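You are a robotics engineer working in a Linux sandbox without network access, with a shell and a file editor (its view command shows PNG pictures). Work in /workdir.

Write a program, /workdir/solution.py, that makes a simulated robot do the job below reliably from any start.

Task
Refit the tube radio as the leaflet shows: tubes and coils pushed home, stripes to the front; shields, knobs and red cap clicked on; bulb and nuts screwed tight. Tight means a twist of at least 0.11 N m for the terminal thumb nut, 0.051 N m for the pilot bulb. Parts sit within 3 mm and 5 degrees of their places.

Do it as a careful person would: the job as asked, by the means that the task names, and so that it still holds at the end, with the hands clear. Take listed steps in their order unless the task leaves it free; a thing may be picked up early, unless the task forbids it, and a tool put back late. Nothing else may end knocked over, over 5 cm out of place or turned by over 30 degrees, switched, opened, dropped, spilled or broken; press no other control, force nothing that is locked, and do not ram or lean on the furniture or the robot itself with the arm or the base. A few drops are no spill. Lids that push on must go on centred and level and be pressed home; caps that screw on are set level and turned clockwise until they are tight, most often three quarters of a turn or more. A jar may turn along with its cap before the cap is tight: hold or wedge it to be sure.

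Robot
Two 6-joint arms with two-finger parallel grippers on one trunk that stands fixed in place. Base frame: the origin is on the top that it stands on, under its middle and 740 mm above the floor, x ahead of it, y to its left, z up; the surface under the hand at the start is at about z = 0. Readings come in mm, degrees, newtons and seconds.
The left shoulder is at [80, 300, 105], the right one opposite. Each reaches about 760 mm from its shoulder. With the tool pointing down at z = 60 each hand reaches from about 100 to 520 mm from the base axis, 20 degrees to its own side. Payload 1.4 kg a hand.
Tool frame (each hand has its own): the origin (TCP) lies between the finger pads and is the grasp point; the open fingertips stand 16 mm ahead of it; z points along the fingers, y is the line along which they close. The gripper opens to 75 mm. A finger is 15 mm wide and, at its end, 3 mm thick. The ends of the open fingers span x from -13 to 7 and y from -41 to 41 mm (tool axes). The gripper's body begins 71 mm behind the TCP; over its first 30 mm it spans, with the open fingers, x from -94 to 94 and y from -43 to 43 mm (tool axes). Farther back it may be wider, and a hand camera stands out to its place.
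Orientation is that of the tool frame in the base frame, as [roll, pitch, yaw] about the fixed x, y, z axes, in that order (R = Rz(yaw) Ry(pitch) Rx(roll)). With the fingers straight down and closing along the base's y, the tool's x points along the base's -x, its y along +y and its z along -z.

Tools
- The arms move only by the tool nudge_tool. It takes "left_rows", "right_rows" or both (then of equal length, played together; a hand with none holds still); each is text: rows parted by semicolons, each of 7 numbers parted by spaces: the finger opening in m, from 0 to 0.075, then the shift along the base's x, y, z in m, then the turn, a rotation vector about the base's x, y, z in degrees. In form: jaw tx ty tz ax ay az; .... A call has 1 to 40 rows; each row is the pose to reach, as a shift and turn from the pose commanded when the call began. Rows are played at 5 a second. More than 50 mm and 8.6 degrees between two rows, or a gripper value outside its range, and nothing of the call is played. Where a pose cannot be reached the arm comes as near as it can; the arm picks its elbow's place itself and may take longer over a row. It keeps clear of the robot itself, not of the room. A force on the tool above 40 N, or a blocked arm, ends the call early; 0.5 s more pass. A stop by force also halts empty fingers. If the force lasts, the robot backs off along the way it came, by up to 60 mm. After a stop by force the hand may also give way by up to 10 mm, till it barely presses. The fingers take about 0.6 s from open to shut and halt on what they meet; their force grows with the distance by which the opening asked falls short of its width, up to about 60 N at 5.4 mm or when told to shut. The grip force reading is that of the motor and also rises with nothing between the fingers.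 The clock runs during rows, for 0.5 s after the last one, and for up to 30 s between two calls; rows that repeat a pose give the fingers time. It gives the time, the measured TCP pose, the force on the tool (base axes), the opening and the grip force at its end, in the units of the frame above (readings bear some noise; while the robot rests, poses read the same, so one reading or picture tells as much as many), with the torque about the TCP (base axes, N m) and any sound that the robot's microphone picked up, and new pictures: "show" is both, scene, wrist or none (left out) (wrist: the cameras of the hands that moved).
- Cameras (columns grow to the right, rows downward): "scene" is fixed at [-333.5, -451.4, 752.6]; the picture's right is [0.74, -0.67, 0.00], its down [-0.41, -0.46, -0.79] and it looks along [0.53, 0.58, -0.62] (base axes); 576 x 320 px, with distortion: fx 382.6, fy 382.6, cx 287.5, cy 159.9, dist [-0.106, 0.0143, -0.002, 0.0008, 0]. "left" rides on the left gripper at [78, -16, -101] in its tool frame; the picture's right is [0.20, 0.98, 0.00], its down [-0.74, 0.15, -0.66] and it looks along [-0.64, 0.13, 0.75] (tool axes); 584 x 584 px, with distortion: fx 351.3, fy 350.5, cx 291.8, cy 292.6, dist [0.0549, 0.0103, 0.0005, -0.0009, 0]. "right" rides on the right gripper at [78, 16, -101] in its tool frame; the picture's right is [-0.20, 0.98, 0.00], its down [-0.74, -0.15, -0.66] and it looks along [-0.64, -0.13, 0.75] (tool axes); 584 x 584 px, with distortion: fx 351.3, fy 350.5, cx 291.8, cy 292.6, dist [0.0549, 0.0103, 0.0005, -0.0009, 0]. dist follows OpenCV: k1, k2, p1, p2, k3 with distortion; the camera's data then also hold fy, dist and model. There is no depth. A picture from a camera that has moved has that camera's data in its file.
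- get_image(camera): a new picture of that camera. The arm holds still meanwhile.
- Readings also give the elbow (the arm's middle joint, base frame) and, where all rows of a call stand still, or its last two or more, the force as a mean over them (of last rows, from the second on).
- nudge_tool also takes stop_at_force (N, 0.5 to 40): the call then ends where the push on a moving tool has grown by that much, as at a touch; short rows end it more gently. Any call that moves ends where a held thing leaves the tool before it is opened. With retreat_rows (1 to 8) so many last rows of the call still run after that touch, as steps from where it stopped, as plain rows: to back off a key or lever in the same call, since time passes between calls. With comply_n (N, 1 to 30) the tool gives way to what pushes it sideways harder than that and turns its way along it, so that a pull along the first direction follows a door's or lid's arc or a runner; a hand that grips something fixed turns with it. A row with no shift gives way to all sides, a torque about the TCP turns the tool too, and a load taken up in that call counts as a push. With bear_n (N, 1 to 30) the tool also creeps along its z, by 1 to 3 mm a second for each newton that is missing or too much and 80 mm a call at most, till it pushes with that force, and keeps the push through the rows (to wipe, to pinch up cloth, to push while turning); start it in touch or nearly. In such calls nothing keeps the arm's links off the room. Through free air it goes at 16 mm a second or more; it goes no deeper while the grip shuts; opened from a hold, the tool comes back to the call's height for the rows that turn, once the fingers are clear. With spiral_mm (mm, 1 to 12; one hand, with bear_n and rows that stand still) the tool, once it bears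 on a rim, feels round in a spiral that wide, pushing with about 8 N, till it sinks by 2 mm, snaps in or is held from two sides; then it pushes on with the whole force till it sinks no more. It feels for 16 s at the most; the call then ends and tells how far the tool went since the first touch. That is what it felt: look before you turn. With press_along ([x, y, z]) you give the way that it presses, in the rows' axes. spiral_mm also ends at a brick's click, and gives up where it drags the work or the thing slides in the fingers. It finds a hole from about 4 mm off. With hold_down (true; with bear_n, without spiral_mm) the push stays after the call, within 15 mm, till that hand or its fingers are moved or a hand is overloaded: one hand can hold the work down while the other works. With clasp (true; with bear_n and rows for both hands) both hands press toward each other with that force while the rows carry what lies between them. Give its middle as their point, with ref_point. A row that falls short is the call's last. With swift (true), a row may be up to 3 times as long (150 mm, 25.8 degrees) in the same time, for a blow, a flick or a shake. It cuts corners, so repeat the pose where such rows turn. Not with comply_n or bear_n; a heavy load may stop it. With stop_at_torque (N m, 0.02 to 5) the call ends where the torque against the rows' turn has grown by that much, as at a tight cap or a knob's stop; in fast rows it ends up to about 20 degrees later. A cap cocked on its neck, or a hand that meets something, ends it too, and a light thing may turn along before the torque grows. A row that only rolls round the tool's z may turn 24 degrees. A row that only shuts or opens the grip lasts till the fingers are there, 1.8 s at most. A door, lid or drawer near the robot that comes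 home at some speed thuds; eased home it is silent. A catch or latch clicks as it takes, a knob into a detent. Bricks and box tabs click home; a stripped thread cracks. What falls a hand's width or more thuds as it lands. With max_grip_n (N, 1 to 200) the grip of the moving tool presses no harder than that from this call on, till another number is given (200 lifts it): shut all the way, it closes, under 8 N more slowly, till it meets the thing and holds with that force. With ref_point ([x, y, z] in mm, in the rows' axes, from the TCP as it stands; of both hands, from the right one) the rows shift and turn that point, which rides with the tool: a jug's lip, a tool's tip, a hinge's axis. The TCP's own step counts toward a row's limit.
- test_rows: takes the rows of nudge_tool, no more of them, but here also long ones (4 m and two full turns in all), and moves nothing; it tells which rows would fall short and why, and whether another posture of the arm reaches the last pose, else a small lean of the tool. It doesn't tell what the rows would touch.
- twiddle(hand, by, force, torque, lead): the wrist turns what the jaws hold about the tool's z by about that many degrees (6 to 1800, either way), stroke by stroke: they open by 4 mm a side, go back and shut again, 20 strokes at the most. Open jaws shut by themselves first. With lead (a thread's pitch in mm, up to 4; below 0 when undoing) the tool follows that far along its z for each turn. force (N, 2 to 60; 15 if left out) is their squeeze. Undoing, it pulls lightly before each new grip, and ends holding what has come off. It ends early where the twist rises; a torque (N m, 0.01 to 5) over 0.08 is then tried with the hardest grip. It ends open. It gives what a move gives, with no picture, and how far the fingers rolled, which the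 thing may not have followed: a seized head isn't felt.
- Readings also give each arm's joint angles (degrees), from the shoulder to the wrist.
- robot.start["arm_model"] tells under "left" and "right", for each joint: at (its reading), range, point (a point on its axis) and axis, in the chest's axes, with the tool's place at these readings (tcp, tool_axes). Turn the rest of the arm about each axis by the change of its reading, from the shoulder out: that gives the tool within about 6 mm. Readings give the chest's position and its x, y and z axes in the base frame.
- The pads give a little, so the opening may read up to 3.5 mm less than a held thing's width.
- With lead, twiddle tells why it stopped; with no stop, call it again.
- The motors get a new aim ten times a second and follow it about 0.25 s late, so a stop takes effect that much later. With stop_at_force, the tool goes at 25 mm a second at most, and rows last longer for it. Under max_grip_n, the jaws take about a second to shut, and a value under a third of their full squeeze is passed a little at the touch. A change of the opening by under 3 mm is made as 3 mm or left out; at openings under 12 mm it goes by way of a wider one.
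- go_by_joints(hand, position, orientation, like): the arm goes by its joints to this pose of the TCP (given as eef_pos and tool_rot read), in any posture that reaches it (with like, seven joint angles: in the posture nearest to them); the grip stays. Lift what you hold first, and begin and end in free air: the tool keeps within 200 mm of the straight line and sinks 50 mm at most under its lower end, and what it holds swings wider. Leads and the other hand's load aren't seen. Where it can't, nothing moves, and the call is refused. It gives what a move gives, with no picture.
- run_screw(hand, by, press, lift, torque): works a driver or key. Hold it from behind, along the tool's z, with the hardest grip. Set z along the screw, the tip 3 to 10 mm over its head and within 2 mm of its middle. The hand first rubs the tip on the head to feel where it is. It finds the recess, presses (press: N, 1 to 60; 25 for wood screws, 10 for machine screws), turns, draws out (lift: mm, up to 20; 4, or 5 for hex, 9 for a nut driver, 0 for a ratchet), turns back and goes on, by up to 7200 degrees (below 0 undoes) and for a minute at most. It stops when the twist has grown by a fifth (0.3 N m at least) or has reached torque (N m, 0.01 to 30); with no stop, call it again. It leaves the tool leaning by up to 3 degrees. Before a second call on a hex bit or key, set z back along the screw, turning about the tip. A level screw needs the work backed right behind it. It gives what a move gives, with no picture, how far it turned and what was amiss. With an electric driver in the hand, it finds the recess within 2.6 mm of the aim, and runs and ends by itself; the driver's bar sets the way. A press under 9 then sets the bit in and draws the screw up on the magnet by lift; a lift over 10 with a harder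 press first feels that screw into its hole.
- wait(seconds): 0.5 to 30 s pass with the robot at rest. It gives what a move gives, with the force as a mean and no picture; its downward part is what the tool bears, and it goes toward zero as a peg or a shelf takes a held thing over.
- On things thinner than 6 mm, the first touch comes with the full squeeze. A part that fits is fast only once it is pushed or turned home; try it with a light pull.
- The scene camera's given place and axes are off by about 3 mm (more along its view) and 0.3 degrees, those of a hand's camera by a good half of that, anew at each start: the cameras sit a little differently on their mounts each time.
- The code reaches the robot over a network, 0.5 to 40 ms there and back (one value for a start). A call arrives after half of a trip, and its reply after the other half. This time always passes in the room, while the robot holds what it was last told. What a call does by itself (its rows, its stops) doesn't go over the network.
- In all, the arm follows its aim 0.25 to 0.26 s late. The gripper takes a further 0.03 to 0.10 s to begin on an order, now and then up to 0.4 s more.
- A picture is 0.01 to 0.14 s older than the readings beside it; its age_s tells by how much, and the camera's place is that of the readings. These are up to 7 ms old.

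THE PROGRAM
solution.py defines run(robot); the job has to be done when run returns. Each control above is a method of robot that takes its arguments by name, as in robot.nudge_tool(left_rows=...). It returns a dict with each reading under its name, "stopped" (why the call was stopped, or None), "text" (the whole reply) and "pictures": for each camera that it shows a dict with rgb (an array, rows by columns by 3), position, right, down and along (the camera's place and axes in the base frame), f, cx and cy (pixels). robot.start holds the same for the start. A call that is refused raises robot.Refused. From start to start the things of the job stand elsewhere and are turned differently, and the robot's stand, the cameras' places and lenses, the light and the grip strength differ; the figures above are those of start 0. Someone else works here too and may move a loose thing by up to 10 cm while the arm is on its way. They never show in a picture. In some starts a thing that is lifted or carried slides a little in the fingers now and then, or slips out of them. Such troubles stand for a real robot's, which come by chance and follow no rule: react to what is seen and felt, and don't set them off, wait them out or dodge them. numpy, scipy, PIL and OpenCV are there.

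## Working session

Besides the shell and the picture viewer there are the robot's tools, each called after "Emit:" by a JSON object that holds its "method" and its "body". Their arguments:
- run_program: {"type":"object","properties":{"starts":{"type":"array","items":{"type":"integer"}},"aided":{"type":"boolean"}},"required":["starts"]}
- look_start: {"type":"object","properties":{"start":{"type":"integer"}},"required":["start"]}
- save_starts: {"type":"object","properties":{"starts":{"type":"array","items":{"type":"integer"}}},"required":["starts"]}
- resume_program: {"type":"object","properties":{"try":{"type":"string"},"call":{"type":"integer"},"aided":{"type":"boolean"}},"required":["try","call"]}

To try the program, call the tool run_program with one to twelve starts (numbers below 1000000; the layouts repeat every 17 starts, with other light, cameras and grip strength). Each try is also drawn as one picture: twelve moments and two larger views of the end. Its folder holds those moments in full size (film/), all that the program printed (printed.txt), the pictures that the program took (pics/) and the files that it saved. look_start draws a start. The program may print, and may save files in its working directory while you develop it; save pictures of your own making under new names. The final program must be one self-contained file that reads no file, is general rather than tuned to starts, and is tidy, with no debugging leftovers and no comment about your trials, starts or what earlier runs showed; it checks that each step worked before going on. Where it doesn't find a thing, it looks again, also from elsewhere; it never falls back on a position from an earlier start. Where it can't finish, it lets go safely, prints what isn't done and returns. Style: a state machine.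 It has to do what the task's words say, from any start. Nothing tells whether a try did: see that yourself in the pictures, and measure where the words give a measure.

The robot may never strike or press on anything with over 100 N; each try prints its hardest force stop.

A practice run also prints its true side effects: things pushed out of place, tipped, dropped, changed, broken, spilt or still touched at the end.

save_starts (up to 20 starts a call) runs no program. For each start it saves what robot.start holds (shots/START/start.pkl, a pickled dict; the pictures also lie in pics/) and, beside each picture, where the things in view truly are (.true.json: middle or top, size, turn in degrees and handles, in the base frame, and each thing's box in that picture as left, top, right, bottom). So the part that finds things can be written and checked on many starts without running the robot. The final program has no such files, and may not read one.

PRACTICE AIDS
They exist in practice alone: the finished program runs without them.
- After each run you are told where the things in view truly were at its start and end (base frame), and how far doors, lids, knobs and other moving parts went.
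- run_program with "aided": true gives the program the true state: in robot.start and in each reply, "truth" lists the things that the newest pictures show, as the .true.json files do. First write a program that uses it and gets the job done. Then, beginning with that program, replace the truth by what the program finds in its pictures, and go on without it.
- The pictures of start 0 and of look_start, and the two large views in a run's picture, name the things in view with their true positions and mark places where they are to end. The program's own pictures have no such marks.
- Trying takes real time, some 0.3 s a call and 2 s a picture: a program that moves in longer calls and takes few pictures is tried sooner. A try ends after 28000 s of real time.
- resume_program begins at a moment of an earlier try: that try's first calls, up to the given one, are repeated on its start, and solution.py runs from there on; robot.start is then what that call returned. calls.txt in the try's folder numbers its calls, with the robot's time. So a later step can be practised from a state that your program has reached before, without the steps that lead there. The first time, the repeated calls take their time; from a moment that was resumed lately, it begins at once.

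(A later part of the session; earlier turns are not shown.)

Emit:
{"method": "run_program", "body": {"starts": [197,198,199,200,201,202,203,204,205,206,207,208], "aided": true}}

```text
start 197: the program ran to its end; ended at 2258 s after 2749 calls; force stops 0; side effects: none; picture: runs/049_start197/film.png
truly, at the start (base frame, mm): terminal thumb nut middle [474.0, 351.0, 7.0], turned 115.0 degrees; terminal thumb nut middle [128.0, 181.0, 7.0], turned -151.0 degrees; pilot bulb middle [266.0, -410.0, 8.0], turned -108.0 degrees; red bulb cap middle [283.0, -293.0, 14.0], turned -145.0 degrees; large knob middle [126.0, -219.0, 10.0], turned -19.0 degrees; small knob middle [475.0, -70.0, 10.0], turned 108.0 degrees; red coil middle [406.0, -187.0, 41.0], turned -89.0 degrees; yellow coil middle [408.0, -247.0, 41.0], turned -89.0 degrees; blue coil middle [405.0, -127.0, 41.0], turned -89.0 degrees; slim tube middle [315.0, 436.0, 50.0], turned -56.0 degrees; tube shield middle [135.0, -26.0, 20.0], turned -125.0 degrees; tube shield middle [286.0, -204.0, 20.0], turned 5.0 degrees; power tube middle [392.0, 446.0, 62.0], turned -56.0 degrees; rectifier tube middle [353.0, 504.0, 63.0], turned -56.0 degrees; coil holder middle [407.0, -212.0, 10.0], turned -89.0 degrees; radio chassis middle [325.0, 110.0, 53.0], turned -90.0 degrees
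truly, at the end (base frame, mm): terminal thumb nut middle [257.0, 262.0, 63.0], turned -155.0 degrees; terminal thumb nut middle [257.0, 212.0, 63.0], turned -131.0 degrees; red bulb cap middle [257.0, -38.0, 70.0], turned -88.0 degrees; small knob middle [257.0, 22.0, 63.0], turned 32.0 degrees; large knob middle [257.0, 86.0, 63.0], turned 139.0 degrees; small knob middle [257.0, 152.0, 63.0], turned 87.0 degrees; red coil middle [323.0, 250.0, 71.0], turned -89.0 degrees; yellow coil middle [323.0, 110.0, 71.0], turned -90.0 degrees; tube shield middle [323.0, 180.0, 91.0], turned 179.0 degrees; tube shield middle [323.0, 40.0, 91.0], turned 50.0 degrees; power tube middle [392.0, 165.0, 92.0], turned -90.0 degrees; power tube middle [391.0, 240.0, 92.0], turned -90.0 degrees; rectifier tube middle [392.0, 85.0, 93.0], turned -90.0 degrees; tube holder middle [324.0, 485.0, 10.0], turned -56.0 degrees; coil holder middle [407.0, -212.0, 10.0], turned -89.0 degrees
The radio is refitted.

start 198: the program ran to its end; ended at 2256 s after 2530 calls; force stops 0; side effects: none; picture: runs/049_start198/film.png
truly, at the start (base frame, mm): terminal thumb nut middle [133.0, -47.0, 7.0], turned 123.0 degrees; pilot bulb middle [299.0, -654.0, 8.0], turned -120.0 degrees; red bulb cap middle [140.0, -606.0, 14.0], turned -83.0 degrees; large knob middle [415.0, -769.0, 10.0], turned -86.0 degrees; small knob middle [160.0, -764.0, 10.0], turned 129.0 degrees; red coil middle [379.0, -532.0, 41.0], turned -86.0 degrees; yellow coil middle [383.0, -592.0, 41.0], turned -86.0 degrees; blue coil middle [375.0, -472.0, 41.0], turned -86.0 degrees; slim tube middle [374.0, 135.0, 50.0], turned -115.0 degrees; slim tube middle [344.0, 72.0, 50.0],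 turned -115.0 degrees; tube shield middle [484.0, -675.0, 20.0], turned -110.0 degrees; tube shield middle [157.0, -512.0, 20.0], turned -103.0 degrees; power tube middle [452.0, 137.0, 62.0], turned -115.0 degrees; power tube middle [393.0, 10.0, 62.0], turned -115.0 degrees; rectifier tube middle [422.0, 74.0, 63.0], turned -115.0 degrees; pen middle [616.0, 345.0, 75.0], turned 29.0 degrees
truly, at the end (base frame, mm): terminal thumb nut middle [257.0, -138.0, 63.0], turned 144.0 degrees; terminal thumb nut middle [257.0, -88.0, 63.0], turned -94.0 degrees; red bulb cap middle [257.0, -388.0, 70.0], turned -120.0 degrees; small knob middle [257.0, -198.0, 63.0], turned -167.0 degrees; large knob middle [257.0, -264.0, 63.0], turned -96.0 degrees; small knob middle [257.0, -328.0, 63.0], turned -42.0 degrees; red coil middle [323.0, -100.0, 71.0], turned -91.0 degrees; yellow coil middle [323.0, -240.0, 71.0], turned -91.0 degrees; blue coil middle [323.0, -380.0, 71.0], turned -91.0 degrees; tube shield middle [323.0, -310.0, 91.0], turned -123.0 degrees; tube shield middle [323.0, -170.0, 91.0], turned 60.0 degrees; power tube middle [391.0, -111.0, 92.0], turned -90.0 degrees; power tube middle [392.0, -185.0, 92.0], turned -90.0 degrees; rectifier tube middle [392.0, -265.0, 93.0], turned -90.0 degrees; coil holder middle [381.0, -557.0, 10.0], turned -86.0 degrees; radio chassis middle [325.0, -240.0, 53.0], turned -90.0 degrees
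The radio is refitted.

start 199: the program ran to its end; ended at 2122 s after 2494 calls; force stops 0; side effects: none; picture: runs/049_start199/film.png
truly, at the start (base frame, mm): terminal thumb nut middle [488.0, 247.0, 7.0], turned -123.0 degrees; pilot bulb middle [365.0, -319.0, 8.0], turned -27.0 degrees; red bulb cap middle [254.0, -21.0, 14.0], turned 51.0 degrees; small knob middle [127.0, 12.0, 10.0], turned -129.0 degrees; large knob middle [168.0, -105.0, 10.0], turned 84.0 degrees; small knob middle [324.0, -171.0, 10.0], turned 23.0 degrees; red coil middle [411.0, -132.0, 41.0], turned -88.0 degrees; yellow coil middle [412.0, -192.0, 41.0], turned -88.0 degrees; blue coil middle [409.0, -72.0, 41.0], turned -88.0 degrees; slim tube middle [189.0, 587.0, 50.0], turned -61.0 degrees; slim tube middle [223.0, 526.0, 50.0], turned -61.0 degrees; tube shield middle [504.0, -165.0, 20.0], turned 2.0 degrees; tube shield middle [532.0, -56.0, 20.0], turned -43.0 degrees; power tube middle [232.0, 652.0, 62.0], turned -61.0 degrees; rectifier tube middle [267.0, 591.0, 63.0], turned -61.0 degrees; radio chassis middle [325.0, 210.0, 53.0], turned -90.0 degrees
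truly, at the end (base frame, mm): terminal thumb nut middle [257.0, 362.0, 63.0], turned 169.0 degrees; terminal thumb nut middle [257.0, 312.0, 63.0], turned 14.0 degrees; red bulb cap middle [257.0, 62.0, 70.0], turned 169.0 degrees; small knob middle [257.0, 122.0, 63.0], turned -99.0 degrees; large knob middle [257.0, 186.0, 63.0], turned 83.0 degrees; small knob middle [257.0, 252.0, 63.0], turned 162.0 degrees; red coil middle [323.0, 350.0, 71.0], turned -91.0 degrees; yellow coil middle [323.0, 210.0, 71.0], turned -89.0 degrees; blue coil middle [323.0, 70.0, 71.0], turned -89.0 degrees; tube shield middle [323.0, 140.0, 91.0], turned -98.0 degrees; tube shield middle [323.0, 280.0, 91.0], turned -132.0 degrees; power tube middle [392.0, 340.0, 92.0], turned -90.0 degrees; power tube middle [391.0, 265.0, 92.0], turned -90.0 degrees; rectifier tube middle [392.0, 185.0, 93.0], turned -90.0 degrees; tube holder middle [236.0, 574.0, 10.0], turned -61.0 degrees; radio chassis middle [325.0, 210.0, 53.0], turned -90.0 degrees
Looking from elsewhere, as there is no free way for the arm.
The radio is refitted.

start 200: the program ran to its end; ended at 2137 s after 2543 calls; force stops 1, the hardest at 40 N; side effects: none; picture: runs/049_start200/film.png
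truly, at the start (base frame, mm): terminal thumb nut middle [137.0, 182.0, 7.0], turned 81.0 degrees; terminal thumb nut middle [435.0, 192.0, 7.0], turned 45.0 degrees; red bulb cap middle [317.0, -318.0, 14.0], turned -21.0 degrees; small knob middle [474.0, -537.0, 10.0], turned -86.0 degrees; small knob middle [503.0, -338.0, 10.0], turned -10.0 degrees; red coil middle [414.0, -350.0, 41.0], turned -90.0 degrees; yellow coil middle [415.0, -410.0, 41.0], turned -90.0 degrees; blue coil middle [415.0, -290.0, 41.0], turned -90.0 degrees; slim tube middle [238.0, 303.0, 50.0], turned -94.0 degrees; tube shield middle [116.0, -123.0, 20.0], turned 104.0 degrees; tube shield middle [223.0, -294.0, 20.0], turned -30.0 degrees; power tube middle [311.0, 332.0, 62.0], turned -94.0 degrees; rectifier tube middle [305.0, 262.0, 63.0], turned -94.0 degrees; coil holder middle [415.0, -375.0, 10.0], turned -90.0 degrees; tube holder middle [270.0, 265.0, 10.0], turned -94.0 degrees; radio chassis middle [325.0, -40.0, 53.0], turned -90.0 degrees
truly, at the end (base frame, mm): red bulb cap middle [257.0, -188.0, 70.0], turned 150.0 degrees; small knob middle [257.0, -128.0, 63.0], turned 63.0 degrees; large knob middle [257.0, -64.0, 63.0], turned 44.0 degrees; yellow coil middle [323.0, -40.0, 71.0], turned -91.0 degrees; blue coil middle [323.0, -180.0, 71.0], turned -91.0 degrees; slim tube middle [323.0, 30.0, 80.0], turned -90.0 degrees; tube shield middle [323.0, -110.0, 91.0], turned 61.0 degrees; tube shield middle [323.0, 30.0, 91.0], turned 167.0 degrees; power tube middle [391.0, 90.0, 92.0], turned -90.0 degrees; power tube middle [391.0, 15.0, 92.0], turned -90.0 degrees; rectifier tube middle [392.0, -65.0, 94.0], turned -90.0 degrees; tube holder middle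 [270.0, 265.0, 10.0], turned -94.0 degrees; coil holder middle [415.0, -375.0, 10.0], turned -90.0 degrees
FASTEN: stopped in row 4 (left hand): the force on the tool passed its limit at 40 N (the readings are from after the stop); the commanded pose is now the measured one.
The radio is refitted.

start 201: the program ran to its end; ended at 2203 s after 2657 calls; force stops 1, the hardest at 40 N; side effects: none; picture: runs/049_start201/film.png
truly, at the start (base frame, mm): terminal thumb nut middle [102.0, 166.0, 7.0], turned 92.0 degrees; terminal thumb nut middle [249.0, 615.0, 7.0], turned 79.0 degrees; pilot bulb middle [124.0, -202.0, 8.0], turned -69.0 degrees; red bulb cap middle [232.0, -142.0, 14.0], turned 83.0 degrees; small knob middle [173.0, -165.0, 10.0], turned 8.0 degrees; large knob middle [471.0, -276.0, 10.0], turned 127.0 degrees; small knob middle [277.0, -201.0, 10.0], turned -76.0 degrees; red coil middle [365.0, -200.0, 41.0], turned -90.0 degrees; yellow coil middle [365.0, -260.0, 41.0], turned -90.0 degrees; blue coil middle [358.0, -88.0, 17.0], turned 85.0 degrees; slim tube middle [270.0, 386.0, 50.0], turned -81.0 degrees; tube shield middle [255.0, -309.0, 20.0], turned -168.0 degrees; tube shield middle [383.0, -390.0, 20.0], turned -95.0 degrees; power tube middle [345.0, 363.0, 62.0], turned -81.0 degrees; rectifier tube middle [334.0, 432.0, 63.0], turned -81.0 degrees; coil holder middle [365.0, -225.0, 10.0], turned -90.0 degrees
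truly, at the end (base frame, mm): terminal thumb nut middle [207.0, 212.0, 63.0], turned 177.0 degrees; terminal thumb nut middle [207.0, 262.0, 63.0], turned 79.0 degrees; red bulb cap middle [207.0, -38.0, 70.0], turned -59.0 degrees; small knob middle [207.0, 152.0, 63.0], turned 118.0 degrees; large knob middle [207.0, 86.0, 63.0], turned 137.0 degrees; small knob middle [207.0, 22.0, 63.0], turned -77.0 degrees; red coil middle [273.0, 250.0, 71.0], turned -90.0 degrees; yellow coil middle [273.0, 110.0, 71.0], turned -90.0 degrees; blue coil middle [273.0, -30.0, 71.0], turned -90.0 degrees; slim tube middle [273.0, 180.0, 80.0], turned -90.0 degrees; tube shield middle [273.0, 180.0, 91.0], turned -137.0 degrees; tube shield middle [273.0, 40.0, 91.0], turned -179.0 degrees; power tube middle [342.0, 240.0, 92.0], turned -90.0 degrees; power tube middle [341.0, 165.0, 92.0], turned -90.0 degrees; rectifier tube middle [342.0, 85.0, 93.0], turned -90.0 degrees; tube holder middle [299.0, 426.0, 10.0], turned -81.0 degrees
FASTEN: stopped in row 4 (left hand): the force on the tool passed its limit at 40 N (the readings are from after the stop); the commanded pose is now the measured one.
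The radio is refitted.

start 202: the program ran to its end; ended at 2406 s after 2890 calls; force stops 0; side effects: none; picture: runs/049_start202/film.png
truly, at the start (base frame, mm): terminal thumb nut middle [529.0, 705.0, 7.0], turned -143.0 degrees; terminal thumb nut middle [244.0, 552.0, 7.0], turned 165.0 degrees; pilot bulb middle [196.0, 47.0, 8.0], turned -169.0 degrees; small knob middle [276.0, -55.0, 10.0], turned -170.0 degrees; large knob middle [268.0, -130.0, 10.0], turned -152.0 degrees; small knob middle [129.0, 45.0, 10.0], turned -42.0 degrees; red coil middle [415.0, -100.0, 41.0], turned -90.0 degrees; yellow coil middle [409.0, -297.0, 17.0], turned 83.0 degrees; blue coil middle [415.0, -40.0, 41.0], turned -90.0 degrees; slim tube middle [379.0, 567.0, 50.0], turned -87.0 degrees; slim tube middle [383.0, 497.0, 50.0], turned -87.0 degrees; tube shield middle [115.0, -71.0, 20.0], turned 129.0 degrees; tube shield middle [271.0, -244.0, 20.0], turned 67.0 degrees; power tube middle [448.0, 605.0, 62.0], turned -87.0 degrees; power tube middle [454.0, 465.0, 62.0], turned -87.0 degrees; rectifier tube middle [451.0, 535.0, 63.0], turned -87.0 degrees
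truly, at the end (base frame, mm): terminal thumb nut middle [257.0, 362.0, 63.0], turned 43.0 degrees; terminal thumb nut middle [257.0, 312.0, 63.0], turned 157.0 degrees; red bulb cap middle [257.0, 62.0, 70.0], turned -66.0 degrees; small knob middle [257.0, 252.0, 63.0], turned -170.0 degrees; large knob middle [257.0, 186.0, 63.0], turned -12.0 degrees; small knob middle [257.0, 122.0, 63.0], turned 57.0 degrees; red coil middle [323.0, 350.0, 71.0], turned -91.0 degrees; yellow coil middle [323.0, 210.0, 71.0], turned -89.0 degrees; tube shield middle [323.0, 280.0, 91.0], turned -30.0 degrees; tube shield middle [323.0, 140.0, 91.0], turned -158.0 degrees; power tube middle [392.0, 340.0, 92.0], turned -90.0 degrees; power tube middle [392.0, 265.0, 92.0], turned -90.0 degrees; rectifier tube middle [392.0, 185.0, 93.0], turned -90.0 degrees; tube holder middle [416.0, 534.0, 10.0], turned -87.0 degrees; coil holder middle [415.0, -125.0, 10.0], turned -90.0 degrees; speaker middle [630.0, -350.0, 80.0], turned -102.0 degrees
Looking from elsewhere, as there is no free way for the arm.
INSERT: the stripe of the yellow coil does not show.
The radio is refitted.

start 203: the program ran to its end; ended at 2091 s after 2523 calls; force stops 0; side effects: none; picture: runs/049_start203/film.png
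truly, at the start (base frame, mm): terminal thumb nut middle [491.0, 299.0, 7.0], turned -99.0 degrees; pilot bulb middle [514.0, -173.0, 8.0], turned 23.0 degrees; red bulb cap middle [481.0, 213.0, 14.0], turned 18.0 degrees; small knob middle [175.0, 74.0, 10.0], turned 83.0 degrees; large knob middle [189.0, -211.0, 10.0], turned 136.0 degrees; small knob middle [562.0, 31.0, 10.0], turned -45.0 degrees; red coil middle [381.0, -62.0, 41.0], turned -82.0 degrees; yellow coil middle [389.0, -121.0, 41.0], turned -82.0 degrees; blue coil middle [373.0, -2.0, 41.0], turned -82.0 degrees; slim tube middle [282.0, 640.0, 50.0], turned -83.0 degrees; tube shield middle [69.0, 120.0, 20.0], turned 158.0 degrees; tube shield middle [229.0, 15.0, 20.0], turned 172.0 degrees; power tube middle [348.0, 683.0, 62.0], turned -83.0 degrees; power tube middle [364.0, 544.0, 62.0], turned -83.0 degrees; radio chassis middle [325.0, 260.0, 53.0], turned -90.0 degrees; leaflet middle [619.0, 280.0, 133.0], turned -90.0 degrees
truly, at the end (base frame, mm): terminal thumb nut middle [257.0, 412.0, 63.0], turned -170.0 degrees; terminal thumb nut middle [257.0, 362.0, 63.0], turned 135.0 degrees; red bulb cap middle [257.0, 112.0, 70.0], turned -171.0 degrees; small knob middle [257.0, 172.0, 63.0], turned -138.0 degrees; large knob middle [257.0, 236.0, 63.0], turned 146.0 degrees; small knob middle [257.0, 302.0, 63.0], turned -46.0 degrees; red coil middle [323.0, 400.0, 71.0], turned -91.0 degrees; yellow coil middle [323.0, 260.0, 71.0], turned -91.0 degrees; blue coil middle [323.0, 120.0, 71.0], turned -90.0 degrees; tube shield middle [323.0, 190.0, 91.0], turned -169.0 degrees; tube shield middle [323.0, 330.0, 91.0], turned 161.0 degrees; power tube middle [392.0, 315.0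, 92.0], turned -90.0 degrees; power tube middle [392.0, 390.0, 92.0], turned -90.0 degrees; rectifier tube middle [392.0, 235.0, 93.0], turned -90.0 degrees; tube holder middle [321.0, 609.0, 10.0], turned -83.0 degrees; radio chassis middle [325.0, 260.0, 53.0], turned -90.0 degrees
The radio is refitted.

start 204: the program ran to its end; ended at 2080 s after 2450 calls; force stops 0; side effects: none; picture: runs/049_start204/film.png
truly, at the start (base frame, mm): terminal thumb nut middle [93.0, 448.0, 7.0], turned -171.0 degrees; terminal thumb nut middle [416.0, 471.0, 7.0], turned -54.0 degrees; pilot bulb middle [412.0, -244.0, 8.0], turned -96.0 degrees; red bulb cap middle [462.0, -179.0, 14.0], turned -116.0 degrees; small knob middle [72.0, -97.0, 10.0], turned -164.0 degrees; large knob middle [98.0, 82.0, 10.0], turned 169.0 degrees; red coil middle [360.0, -46.0, 41.0], turned -102.0 degrees; blue coil middle [373.0, 12.0, 41.0], turned -102.0 degrees; slim tube middle [327.0, 654.0, 50.0], turned -65.0 degrees; slim tube middle [357.0, 591.0, 50.0], turned -65.0 degrees; tube shield middle [159.0, -67.0, 20.0], turned -108.0 degrees; power tube middle [376.0, 716.0, 62.0], turned -65.0 degrees; power tube middle [435.0, 589.0, 62.0], turned -65.0 degrees; rectifier tube middle [405.0, 653.0, 63.0], turned -65.0 degrees; radio chassis middle [325.0, 260.0, 53.0], turned -90.0 degrees; leaflet middle [619.0, 290.0, 133.0], turned -88.0 degrees
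truly, at the end (base frame, mm): terminal thumb nut middle [257.0, 362.0, 63.0], turned 110.0 degrees; terminal thumb nut middle [257.0, 412.0, 63.0], turned -143.0 degrees; red bulb cap middle [257.0, 112.0, 70.0], turned -106.0 degrees; small knob middle [257.0, 172.0, 63.0], turned -164.0 degrees; large knob middle [257.0, 236.0, 63.0], turned -131.0 degrees; small knob middle [257.0, 302.0, 63.0], turned -176.0 degrees; red coil middle [323.0, 400.0, 71.0], turned -90.0 degrees; yellow coil middle [323.0, 260.0, 71.0], turned -90.0 degrees; blue coil middle [323.0, 120.0, 71.0], turned -90.0 degrees; tube shield middle [323.0, 330.0, 91.0], turned -30.0 degrees; tube shield middle [323.0, 190.0, 91.0], turned 160.0 degrees; power tube middle [392.0, 390.0, 92.0], turned -90.0 degrees; power tube middle [392.0, 315.0, 92.0], turned -90.0 degrees; rectifier tube middle [392.0, 235.0, 94.0], turned -90.0 degrees; tube holder middle [374.0, 638.0, 10.0], turned -65.0 degrees; radio chassis middle [325.0, 260.0, 53.0], turned -90.0 degrees
PICK: the pilot bulb does not show under the hand.
The pilot bulb is not where it was.
The radio is refitted.

start 205: the program ran to its end; ended at 754 s after 829 calls; force stops 0; side effects: none; picture: runs/049_start205/film.png
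truly, at the start (base frame, mm): terminal thumb nut middle [542.0, 453.0, 7.0], turned 67.0 degrees; pilot bulb middle [235.0, -122.0, 8.0], turned 73.0 degrees; red bulb cap middle [344.0, -388.0, 14.0], turned 7.0 degrees; small knob middle [131.0, -220.0, 10.0], turned 20.0 degrees; large knob middle [422.0, 15.0, 10.0], turned -144.0 degrees; small knob middle [282.0, -182.0, 10.0], turned 164.0 degrees; red coil middle [359.0, -177.0, 41.0], turned -91.0 degrees; yellow coil middle [480.0, -286.0, 17.0], turned -89.0 degrees; blue coil middle [360.0, -117.0, 41.0], turned -91.0 degrees; slim tube middle [279.0, 474.0, 50.0], turned -97.0 degrees; slim tube middle [270.0, 405.0, 50.0], turned -97.0 degrees; tube shield middle [99.0, -10.0, 20.0], turned 110.0 degrees; tube shield middle [104.0, 129.0, 20.0], turned -37.0 degrees; power tube middle [352.0, 501.0, 62.0], turned -97.0 degrees; power tube middle [336.0, 362.0, 62.0], turned -97.0 degrees; rectifier tube middle [344.0, 431.0, 63.0], turned -97.0 degrees
truly, at the end (base frame, mm): 
INSERT: stopped in row 6 (left hand): the held thing left the tool; the commanded pose is now the measured one.
The thumb nut is not where it was.
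Shoving the thumb nut into the open.
Shoving the thumb nut into the open.
Shoving the thumb nut into the open.
PLAN: no hand gets at the thumb nut.
Shoving the thumb nut into the open.
PLAN: no hand gets at the thumb nut.
Shoving the thumb nut into the open.
PLAN: no hand gets at the thumb nut.
Shoving the thumb nut into the open.
PLAN: no hand gets at the thumb nut.
Shoving the thumb nut into the open.
Not done: thumb nut, pilot bulb, red cap, large knob, small knob, small knob, blue coil, yellow coil, red coil, slim tube, slim tube, tube shield, tube shield, rectifier tube, power tube, power tube.

start 206: the program ran to its end; ended at 2115 s after 2536 calls; force stops 0; side effects: none; picture: runs/049_start206/film.png
truly, at the start (base frame, mm): terminal thumb nut middle [477.0, 236.0, 7.0], turned 56.0 degrees; terminal thumb nut middle [389.0, 397.0, 7.0], turned 157.0 degrees; pilot bulb middle [238.0, -128.0, 8.0], turned 66.0 degrees; small knob middle [486.0, -13.0, 10.0], turned -76.0 degrees; large knob middle [165.0, 292.0, 10.0], turned 95.0 degrees; small knob middle [450.0, -372.0, 10.0], turned -17.0 degrees; red coil middle [415.0, -150.0, 41.0], turned -90.0 degrees; yellow coil middle [492.0, -253.0, 17.0], turned -90.0 degrees; blue coil middle [415.0, -90.0, 41.0], turned -90.0 degrees; slim tube middle [242.0, 449.0, 50.0], turned -79.0 degrees; tube shield middle [303.0, -204.0, 20.0], turned -55.0 degrees; tube shield middle [331.0, -97.0, 20.0], turned 133.0 degrees; power tube middle [317.0, 428.0, 62.0], turned -79.0 degrees; rectifier tube middle [304.0, 496.0, 63.0], turned -79.0 degrees; coil holder middle [415.0, -175.0, 10.0], turned -90.0 degrees; radio chassis middle [325.0, 160.0, 53.0], turned -90.0 degrees
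truly, at the end (base frame, mm): terminal thumb nut middle [257.0, 312.0, 63.0], turned -24.0 degrees; terminal thumb nut middle [257.0, 262.0, 63.0], turned 137.0 degrees; red bulb cap middle [257.0, 12.0, 70.0], turned -110.0 degrees; small knob middle [257.0, 72.0, 63.0], turned -125.0 degrees; large knob middle [257.0, 136.0, 63.0], turned 15.0 degrees; small knob middle [257.0, 202.0, 63.0], turned 33.0 degrees; red coil middle [323.0, 300.0, 71.0], turned -90.0 degrees; yellow coil middle [323.0, 160.0, 71.0], turned -89.0 degrees; blue coil middle [323.0, 20.0, 71.0], turned -90.0 degrees; tube shield middle [323.0, 230.0, 91.0], turned -100.0 degrees; tube shield middle [323.0, 90.0, 91.0], turned -170.0 degrees; power tube middle [391.0, 290.0, 92.0], turned -90.0 degrees; power tube middle [391.0, 215.0, 92.0], turned -90.0 degrees; rectifier tube middle [391.0, 135.0, 93.0], turned -90.0 degrees; tube holder middle [269.0, 490.0, 10.0], turned -79.0 degrees; coil holder middle [415.0, -175.0, 10.0], turned -90.0 degrees
PICK: the fingers do not get round the large knob.
The radio is refitted.

start 207: the program ran to its end; ended at 2341 s after 2807 calls; force stops 0; side effects: none; picture: runs/049_start207/film.png
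truly, at the start (base frame, mm): terminal thumb nut middle [386.0, 469.0, 7.0], turned -74.0 degrees; terminal thumb nut middle [223.0, 423.0, 7.0], turned -162.0 degrees; pilot bulb middle [209.0, -326.0, 8.0], turned -84.0 degrees; small knob middle [257.0, -518.0, 10.0], turned 48.0 degrees; large knob middle [268.0, -431.0, 10.0], turned -162.0 degrees; small knob middle [272.0, -275.0, 10.0], turned 0.0 degrees; red coil middle [380.0, -327.0, 41.0], turned -93.0 degrees; yellow coil middle [376.0, -387.0, 41.0], turned -93.0 degrees; blue coil middle [383.0, -267.0, 41.0], turned -93.0 degrees; slim tube middle [390.0, 306.0, 50.0], turned -88.0 degrees; slim tube middle [393.0, 236.0, 50.0], turned -88.0 degrees; tube shield middle [529.0, -436.0, 20.0], turned -133.0 degrees; tube shield middle [162.0, -195.0, 20.0], turned 95.0 degrees; power tube middle [459.0, 344.0, 62.0], turned -88.0 degrees; power tube middle [465.0, 204.0, 62.0], turned -88.0 degrees; rectifier tube middle [462.0, 274.0, 63.0], turned -88.0 degrees
truly, at the end (base frame, mm): terminal thumb nut middle [257.0, 62.0, 63.0], turned -43.0 degrees; terminal thumb nut middle [257.0, 112.0, 63.0], turned -133.0 degrees; red bulb cap middle [257.0, -188.0, 70.0], turned 130.0 degrees; small knob middle [257.0, 2.0, 63.0], turned 48.0 degrees; large knob middle [257.0, -64.0, 63.0], turned -162.0 degrees; small knob middle [257.0, -128.0, 63.0], turned 0.0 degrees; red coil middle [323.0, 100.0, 71.0], turned -89.0 degrees; yellow coil middle [323.0, -40.0, 71.0], turned -90.0 degrees; blue coil middle [323.0, -180.0, 71.0], turned -90.0 degrees; tube shield middle [323.0, -110.0, 91.0], turned 164.0 degrees; tube shield middle [323.0, 30.0, 91.0], turned 149.0 degrees; power tube middle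 [391.0, 90.0, 92.0], turned -90.0 degrees; power tube middle [392.0, 15.0, 92.0], turned -90.0 degrees; rectifier tube middle [391.0, -65.0, 93.0], turned -90.0 degrees; coil holder middle [378.0, -352.0, 10.0], turned -93.0 degrees; tube holder middle [426.0, 273.0, 10.0], turned -87.0 degrees
The radio is refitted.

start 208: the program ran to its end; ended at 2142 s after 2446 calls; force stops 0; side effects: none; picture: runs/049_start208/film.png
truly, at the start (base frame, mm): terminal thumb nut middle [31.0, 127.0, 7.0], turned 20.0 degrees; terminal thumb nut middle [476.0, 214.0, 7.0], turned -30.0 degrees; red bulb cap middle [421.0, -600.0, 14.0], turned -2.0 degrees; small knob middle [296.0, -460.0, 10.0], turned 44.0 degrees; large knob middle [476.0, -171.0, 10.0], turned 106.0 degrees; small knob middle [479.0, -533.0, 10.0], turned -151.0 degrees; red coil middle [378.0, -370.0, 41.0], turned -90.0 degrees; yellow coil middle [377.0, -430.0, 41.0], turned -90.0 degrees; blue coil middle [378.0, -310.0, 41.0], turned -90.0 degrees; slim tube middle [319.0, 341.0, 50.0], turned -120.0 degrees; slim tube middle [284.0, 281.0, 50.0], turned -120.0 degrees; tube shield middle [481.0, -282.0, 20.0], turned 96.0 degrees; tube shield middle [189.0, -363.0, 20.0], turned 41.0 degrees; power tube middle [397.0, 336.0, 62.0], turned -120.0 degrees; power tube middle [326.0, 215.0, 62.0], turned -120.0 degrees; rectifier tube middle [362.0, 276.0, 63.0], turned -120.0 degrees
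truly, at the end (base frame, mm): terminal thumb nut middle [257.0, 112.0, 63.0], turned 150.0 degrees; red bulb cap middle [257.0, -188.0, 70.0], turned 61.0 degrees; small knob middle [257.0, 2.0, 63.0], turned 24.0 degrees; large knob middle [257.0, -64.0, 63.0], turned 166.0 degrees; small knob middle [257.0, -128.0, 63.0], turned 170.0 degrees; red coil middle [323.0, 100.0, 71.0], turned -89.0 degrees; yellow coil middle [323.0, -40.0, 71.0], turned -90.0 degrees; blue coil middle [323.0, -180.0, 71.0], turned -90.0 degrees; slim tube middle [323.0, 30.0, 80.0], turned -90.0 degrees; tube shield middle [323.0, -110.0, 91.0], turned 175.0 degrees; tube shield middle [323.0, 30.0, 91.0], turned 176.0 degrees; power tube middle [391.0, 15.0, 92.0], turned -90.0 degrees; power tube middle [392.0, 90.0, 92.0], turned -90.0 degrees; rectifier tube middle [391.0, -65.0, 94.0], turned -90.0 degrees; coil holder middle [377.0, -395.0, 10.0], turned -90.0 degrees; tube holder middle [332.0, 294.0, 10.0], turned -120.0 degrees
The radio is refitted.
```

```bash
cd /workdir/runs; sed -n '/^DONE 1/,$p' 049_start205/log.txt | grep -vE "look|push|CHOOSE|INSPECT|objection" | cut -c1-170 | head -90; cat ../dev/pn.py ../dev/tl.py
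```

```text
DONE 1 thumb nut 522 True T[0. 0. 0.] y-63/-90 t0/0
  stock +thunut71 -thunut62 missing []
  insp 73 0.62 (0.71, '[-1. -0.4 0.]', 'T[-0.2 0.4 0.] y-76/-90 t0/0')
 PLAN s4 529.0 real 792 cpu 61
MOVE thumb nut 529 cost 0.1 left pitch 0 [84.3 487.6 7.] -> [207.5 212.8 56.] True wider 0 cpu 0.1
 PICK  529.0 real 792 cpu 61
  refit 74 [0.1 0.2 -0. 0. 0. 0.] 0.65 False T[-0.3 0.2 0.] y-76/-90 t0/0
  refit 75 [0.7 0.1 -0. 0. 0. 0.] 0.74 False T[-1. 0.1 0.1] y-76/-90 t0/0
  close [-0.9 -0. -0.5 0. -0.1 -0.1] 19.6 trim [-0. -0.2 -1.9]
  meas 76 [-0. 0.2 -0.1 -0. 1.1 -0.] 0.79/32 T[-0.5 -0.8 0.5] y-73/-90 t0/1 
 INSERT  543.7 real 805 cpu 61
  STOP left stopped in row 6 (left hand): the held thing left the tool; the commanded pose is now the measured one [33.6 -21.2 34.9 -21.7 -5.4 -44.8] [0.2 0.4 1.4]
TROUBLE insert thumb nut Trouble('stopped in row 6 (left hand): the held thing left the tool; the commanded pose is now the measured one')
 RECOVER  546.0 real 807 cpu 61
  stock +thunut58![234. 507. 7.]^ -thunut71![84. 486. 35.] missing []
 SEARCH  553.7 real 819 cpu 68
  stock +thunut78![233. 508. 7.]^ -thunut58![234. 507. 7.]^ missing []
  insp 80 0.58 (0.78, '[-1.6 1.5 0.]', 'T[0.4 -0.6 0.] y-43/90 t180/180')
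 PLAN s6 567.2 real 829 cpu 69
MOVE thumb nut 567 cost -8.2 left pitch 155 [232.7 508.3 7.] -> [198. 488.3 14.] False wider -34 cpu 3.4
 RAKE  567.2 real 835 cpu 73
  refit 81 [0.6 -0.4 0. 0. 0. 0.] 0.44 False T[-0.2 -0.2 -0.] y-43/90 t180/180
  stock +thunut59![205. 486. 7.]^ -thunut78![199. 488. 7.]^ missing []
  insp 83 0.78 (0.59, '[6.4 -2.2 0.]', 'T[-1. 0.1 -0.] y-49/90 t180/180')
 PLAN s7 591.5 real 851 cpu 74
MOVE thumb nut 592 cost -3.2 left pitch -180 [205. 485.8 7.] -> [195.3 483.2 14.] False wider -34 cpu 3.5
 RAKE  591.5 real 857 cpu 77
  refit 84 [-0.1 -0.6 0. -0. 0. -0.] 0.79 False T[-0.9 0.7 -0.] y-49/90 t180/180
  stock +thunut62![203. 484. 7.]^ -thunut59![195. 483. 7.]^ missing []
  insp 86 0.59 (0.62, '[8.2 1.5 -0.]', 'T[-1.4 0.8 0.] y-49/-90 t180/180')
 PLAN s8 613.2 real 871 cpu 79
MOVE thumb nut 613 cost -2.5 left pitch -180 [203.4 484. 7.] -> [194.7 479. 14.] False wider -34 cpu 3.3
 RAKE  613.2 real 876 cpu 82
  refit 87 [-0.4 -0.1 0. 0. 0. -0.] 0.88 False T[-1. 0.9 0.] y-49/-90 t180/180
  stock +thunut78![199. 483. 7.]^ -thunut62![194. 479. 7.]^ missing []
  insp 89 0.62 (0.78, '[4.6 4.4 0.]', '')
 PLAN s9 633.9 real 889 cpu 84
TROUBLE plan thumb nut Trouble('no hand gets at the thumb nut')
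 RECOVER  633.9 real 890 cpu 85
  stock +thunut58![200. 482. 7.]^ -thunut78![199. 483. 7.]^ missing []
  insp 91 0.78 (0.58, '[1.4 -0.9 0.]', '')
 PLAN s11 642.5 real 896 cpu 86
MOVE thumb nut 642 cost -1.5 left pitch -180 [200.4 482.4 7.] -> [196. 479.9 14.] False wider -34 cpu 3.4
 RAKE  642.5 real 901 cpu 89
  refit 92 [0.1 -0. 0. 0. 0. -0.] 0.85 False 
  stock +thunut81![199. 483. 7.]^ -thunut58![196. 480. 7.]^ missing []
  insp 94 0.58 (0.81, '[3.2 3.3 0.]', '')
 PLAN s12 664.5 real 915 cpu 91
TROUBLE plan thumb nut Trouble('no hand gets at the thumb nut')
 RECOVER  664.5 real 916 cpu 92
  stock +thunut57![201. 482. 7.]^ -thunut81![199. 483. 7.]^ missing []
  insp 96 0.81 (0.57, '[1.2 -0.9 0.]', '')
 PLAN s14 673.0 real 922 cpu 93
MOVE thumb nut 673 cost -1.6 left pitch -180 [200.6 482.4 7.] -> [195.8 481.1 14.] False wider -34 cpu 3.3
 RAKE  673.0 real 927 cpu 96
  refit 97 [-0.2 -0.1 0. 0. 0. -0.] 0.77 False 
  stock +thunut79![199. 483. 7.]^ -thunut57![196. 481. 7.]^ missing []
  insp 99 0.57 (0.79, '[3.3 2.3 -0.]', '')
 PLAN s15 694.9 real 940 cpu 98
TROUBLE plan thumb nut Trouble('no hand gets at the thumb nut')
 RECOVER  694.9 real 941 cpu 99
  stock +thunut59![200. 483. 7.]^ -thunut79![199. 483. 7.]^ missing []
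  insp 101 0.79 (0.59, '[1.6 -0.8 0.]', '')
 PLAN s17 703.5 real 948 cpu 100
MOVE thumb nut 704 cost -1.5 left pitch -180 [200.4 482.6 7.] -> [196.1 480.1 14.] False wider -34 cpu 3.1
 RAKE  703.5 real 953 cpu 103
  refit 102 [0.1 -0.3 0. 0. 0. -0.] 0.81 False 
  stock +thunut78![199. 483. 7.]^ -thunut59![196. 480. 7.]^ missing []
  insp 104 0.59 (0.78, '[2.8 3.8 0.]', '')
 PLAN s18 727.2 real 969 cpu 105
TROUBLE plan thumb nut Trouble('no hand gets at the thumb nut')
 RECOVER  727.2 real 970 cpu 106
  stock +thunut57![201. 482. 7.]^ -thunut78![199. 483. 7.]^ missing []
  insp 106 0.78 (0.57, '[1.5 -1.2 0.]', '')
 PLAN s20 735.9 real 977 cpu 107
MOVE thumb nut 736 cost -1.6 left pitch -180 [200.5 482.3 7.] -> [195.7 481. 14.] False wider -34 cpu 3.6
 RAKE  735.9 real 983 cpu 110
  refit 107 [-0.2 -0. 0. 0. 0. -0.] 0.85 False 
 FINISH  751.6 real 990 cpu 110
import sys,glob
from PIL import Image,ImageDraw
run=sys.argv[1];ns=sys.argv[2].split(',');S=int(sys.argv[3]) if len(sys.argv)>3 else 360
fs=[glob.glob(f'/workdir/runs/{run.replace("_","_start")}/pics/{int(n):03d}_*.png')[0] for n in ns]
W=Image.new('RGB',(S*min(4,len(fs)),S*((len(fs)+3)//4)))
for i,f in enumerate(fs):
    im=Image.open(f).convert('RGB').resize((S,S));ImageDraw.Draw(im).text((5,S-15),f.split('/')[-1],fill='yellow');W.paste(im,(S*(i%4),S*(i//4)))
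W.save('/workdir/pics/pm.png')
import json,glob,sys,numpy as np
fs=sorted(glob.glob(f'/workdir/runs/{sys.argv[1].replace("_","_start")}/pics/*.json'),key=lambda f:int(f.split('/')[-1].split('_')[0]))
out=[]
for f in fs:
    n=f.split('/')[-1][:-5]
    if not int(sys.argv[2])<=int(n.split('_')[0])<=int(sys.argv[3]): continue
    d=json.load(open(f));p=np.array(d['position']);a=np.array(d['along'])-.25*np.array(d['down']);t=p-a*(p[2]-10)/a[2]
    out.append(f"{n.split('_')[0]}{n.split('_')[1][0]}({t[0]:.0f},{t[1]:.0f};{p[2]:.0f})")
print(' '.join(out))
```

```bash
cd /workdir; sed -n '18,100p;126,140p' src/30*; cat dev/fake.py; ls dev | tail -n +100 | tr '\n' ' '; cat dev/rsx.py
```

```text
    twist: float = 0.0   # N m that count as tight
    crease: float = -1.0  # height of a blunt corner that shows as an edge
    side_grips: tuple = ()  # more heights at which it can be taken from the side
    when_lying: 'Kind' = None  # its looks then, if they differ

    def __post_init__(self):
        self.corners = np.array([corner[:2] for corner in self.outline], float)
        self.colours = np.array([bits(corner[2]) for corner in self.outline[:-1]])
        self.sides = np.diff(self.corners, axis=0)
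        self.normals = unit(self.sides)[:, ::-1] * (1, -1)
        self.hull = np.array([*self.corners, *self.glass, (10 * (self.pins > 0), -self.pins)])
        self.radius, self.height = self.hull.max(0)
        self.middle, self.length = UP * (self.height - self.pins) / 2, self.height + self.pins
        self.opening, self.rise = 2 * self.radius + 12, max(0, self.clear - 35)
        self.gap, self.squat = self.entry - self.seat, self.height < 2 * self.radius
        lying = min((self.resting(tilt) for tilt in np.arange(75, 105, 0.5)),
                    key=lambda frame: placed(frame, self.middle)[2] + 3 * abs(frame[2, 2]))
        self.rests = self.resting(0), lying, self.resting(180)
        at, side = (np.repeat(column, 9, 0) for column in self.spread(self.radius / 5 + self.height / 25))
        angle = np.arange(len(side)) * 41.7
        colours = self.colours[side] & ~bits('any')
        weights = at[:, 0] / np.sqrt((colours[:, None] == colours) @ at[:, 0])
        self.skin = only((ring(*at.T, angle), ring(*self.normals[side].T, angle), colours, weights), colours > 0)

    def looks(self, frame):
        return self.when_lying if self.when_lying and abs(frame[2, 2]) < 0.5 else self

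    def resting(self, tilt):
        """Its frame when it rests at this tilt with its middle over the origin."""
        frame = pose(axes=rot(1, tilt)) @ pose(-self.middle)
        return shifted(frame, -self.extent(frame)[0] * UP)

    def extent(self, frame):
        """The heights of its lowest and highest point."""
        heights = frame[2, 3] + self.hull[:, 1] * frame[2, 2]
        radii = self.hull[:, 0] * length(frame[2, :2])
        return np.min(heights - radii), np.max(heights + radii)

    def spheres(self):
        size = min(self.radius, self.height / 2)
        heights = np.linspace(size - self.pins, self.height - size, int(self.height / size) + 1)
        return np.array([(0, 0, height, self.radius + 1) for height in heights])

    def spread(self, spacing):
        """Points spread evenly along the outline, with the side that each lies on."""
        ends = np.r_[0, np.cumsum(length(self.sides))]
        at = np.interp(np.arange(spacing / 2, ends[-1], spacing), ends, np.arange(len(ends)))
        side = at.astype(int)
        return self.corners[side] + self.sides[side] * (at % 1)[:, None], side

    def showing(self, points, eye):
        """Which points the part does not hide: their rays meet none of its cones."""
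        points, rays = points[:, None], unit(eye - points)[:, None]
        across, up = self.normals[:, 0] ** 2, self.normals[:, 1]
        level = np.sum(self.normals * self.corners[:-1], 1) - up * points[..., 2]
        a = across * length(rays[..., :2]) ** 2 - (up * rays[..., 2]) ** 2 + 1e-12
        b = across * np.sum((points * rays)[..., :2], -1) + level * up * rays[..., 2]
        c = across * length(points[..., :2]) ** 2 - level ** 2
        steps = (np.multiply.outer((-1, 1), np.sqrt(np.maximum(b * b - a * c, 0))) - b) / a
        hits = points + steps[..., None] * rays
        hits = np.stack([length(hits[..., :2]), hits[..., 2]], -1) - self.corners[:-1]
        along = np.sum(hits * self.sides, -1) / length(self.sides) ** 2
        met = (np.abs(np.sum(hits * self.normals, -1)) < 0.01) & (np.abs(along - 0.5) < 0.5)
        return ~(met & (steps > 0.5)).any((0, 2))

    def contour(self, eye, spacing=1.5):
        """Its silhouette and the plain edges within it, as seen from the eye."""
        at, side = self.spread(spacing)
        normal = self.normals[side]
        cosine = np.sum(normal * (at - (0, eye[2])), 1) / (normal[:, 0] * length(eye[:2]) + 1e-9)
        at, side, normal, cosine = only((at, side, normal, cosine), np.abs(cosine) < 0.9)
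        contours = [(ring(*at.T, angle), ring(*self.sides[side].T, angle), ring(*normal.T, angle),
                     self.colours[side], np.full(len(side), bits('any')))
                    for angle in heading(eye) + np.outer((-1, 1), np.degrees(np.arccos(cosine)))]
        counts = (2 * np.pi * self.corners[1:-1, 0] / spacing).astype(int)
        above = np.repeat(np.arange(len(counts)), counts) + 1
        angle = np.concatenate([np.linspace(0, 360, count, endpoint=False) for count in counts])
        points, tangents = ring(*self.corners[above].T, angle), ring(1, 0, angle + 90)
        lower, upper = (ring(*self.normals[side].T, angle) for side in (above - 1, above))
        slants = [np.sum(normal * unit(eye - points), 1) for normal in (lower, upper)]
        first, second = self.colours[above - 1], self.colours[above]
        anything = np.full(len(above), bits('any'))
        contours.append(only((points, tangents, lower + upper, np.where(slants[0] > 0, first, second), anything),
def tube(name, colour, stripe, base, mica, silver, glass, *grips):
    """mica: the discs' radius and heights; silver: the corners of the mirrored top."""
    disc, low, high = mica
    outline = ((0, 0, colour), (base, 0, colour), (base, 23, ''), (4, 24, ''), (4, low, ''),
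               (disc, low, ''), (disc / 2, low + 0.5, ''), (disc / 2, high - 0.5, ''),
               (disc, high, 'grey'), (0, high, ''), (0, silver[0][1], ''),
               *((*corner, 'grey') for corner in silver))
    return Kind(name, outline, grips, 0, 14, 14, (stripe, 21), 14, glass, side_grips=(14, grips[0][0] - 14))


LIGHT = 'pale grey'
NUT = Kind('thumb nut', ((2.8, 7, ''), (2.8, 0, 'brass'), (8, 0, 'brass'), (8, 3, 'brass'),
                         (11, 4.6, 'brass'), (10.8, 14, 'brass'), (2.8, 14, ''), (2.8, 7)),
           ((9, 10), (10, 12)), 6, 19, 19, post=7, twist=0.11, crease=3)
BULB = Kind('pilot bulb', ((0, 0, 'brass'), (2.5, 0, 'brass'), (4.2, 2, 'brass'), (4.2, 10, 'brass'),
import pickle,sys,runpy,time,os,numpy as np
from scipy.spatial.transform import Rotation as Ro
sys.path.insert(0,'/workdir/dev');import lay
class Fake:
    class Refused(Exception): pass
    def __init__(s,n):
        s.start=pickle.load(open(f'/workdir/shots/{n}/start.pkl','rb'));s.start['truth']=lay.things(n);s.r=dict(s.start);s.r['stopped']=None
    def nudge_tool(s,**k):
        r=s.r=dict(s.r)
        for h in ('left','right'):
            if h+'_rows' in k:
                a=np.array([[float(v) for v in x.split()] for x in k[h+'_rows'].split(';')]);m=3 if k.get('swift') else 1
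                b=np.r_[a[:1]*0,a];R=Ro.from_rotvec(b[:,4:],degrees=True)
                assert len(a)<=40 and np.linalg.norm(np.diff(b[:,1:4],axis=0),axis=1).max()<.05*m and np.degrees((R[1:]*R[:-1].inv()).magnitude().max())<8.6*m
                r[h+'_eef_pos']=np.array(r[h+'_eef_pos'])+a[-1,1:4]*1000;r[h+'_tool_rot']=(R[-1]*Ro.from_euler('xyz',r[h+'_tool_rot'],degrees=True)).as_euler('xyz',degrees=True);r[h+'_width']=a[-1,0]*1000;r['clock']+=.5+.2*len(a)
        return r
if __name__=='__main__':
    os.makedirs('/tmp/f',exist_ok=True);os.chdir('/tmp/f');t=time.time();runpy.run_path('/workdir/solution.py')['run'](Fake(int(sys.argv[1])));print('cpu',time.time()-t)
p2.py p3.py pm.py pn.py q.py q1.py q2.py q3.py q4.py q5.py q6.py q7.py q8.py rect.py rect2.py res.py res.txt rp.py rp2.py rsx.py s1.py s2.py s3.py s4.py sec.sh seqs sh1.py sh2.py sh3.py sh4.py sh5.py sh6.py sh7.py sl.py smoke.py sol.py src_024 src_026 src_028 src_033 src_034 src_035 src_037 src_040 src_041 src_043 src_046 src_047 t1.py t10.py t11.py t12.py t2.py t3.py t4.py t5.py t6.py t7.py t8.py t9.py tight.py tl.py up1.py up2.py up3.py up4.py up5.py upx.py v1.py v2.py vw.py x1.py def run(robot):
    robot.start['pictures'] = {h: robot.get_image(camera=h)['pictures'][h] for h in SHOULDER}
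    j = JOB[0] = Job(robot); j.bench.find_radio()
    for s in STEPS[:2]: j.step = s; j.bench.parts.append(Part(s[0], j.home, 1, step=s)); j.done.append(s)
    j.step = None; f = Job.choose
    Job.choose = lambda s: State.FINISH if len(s.done) >= 3 else f(s)
    j.run()
```

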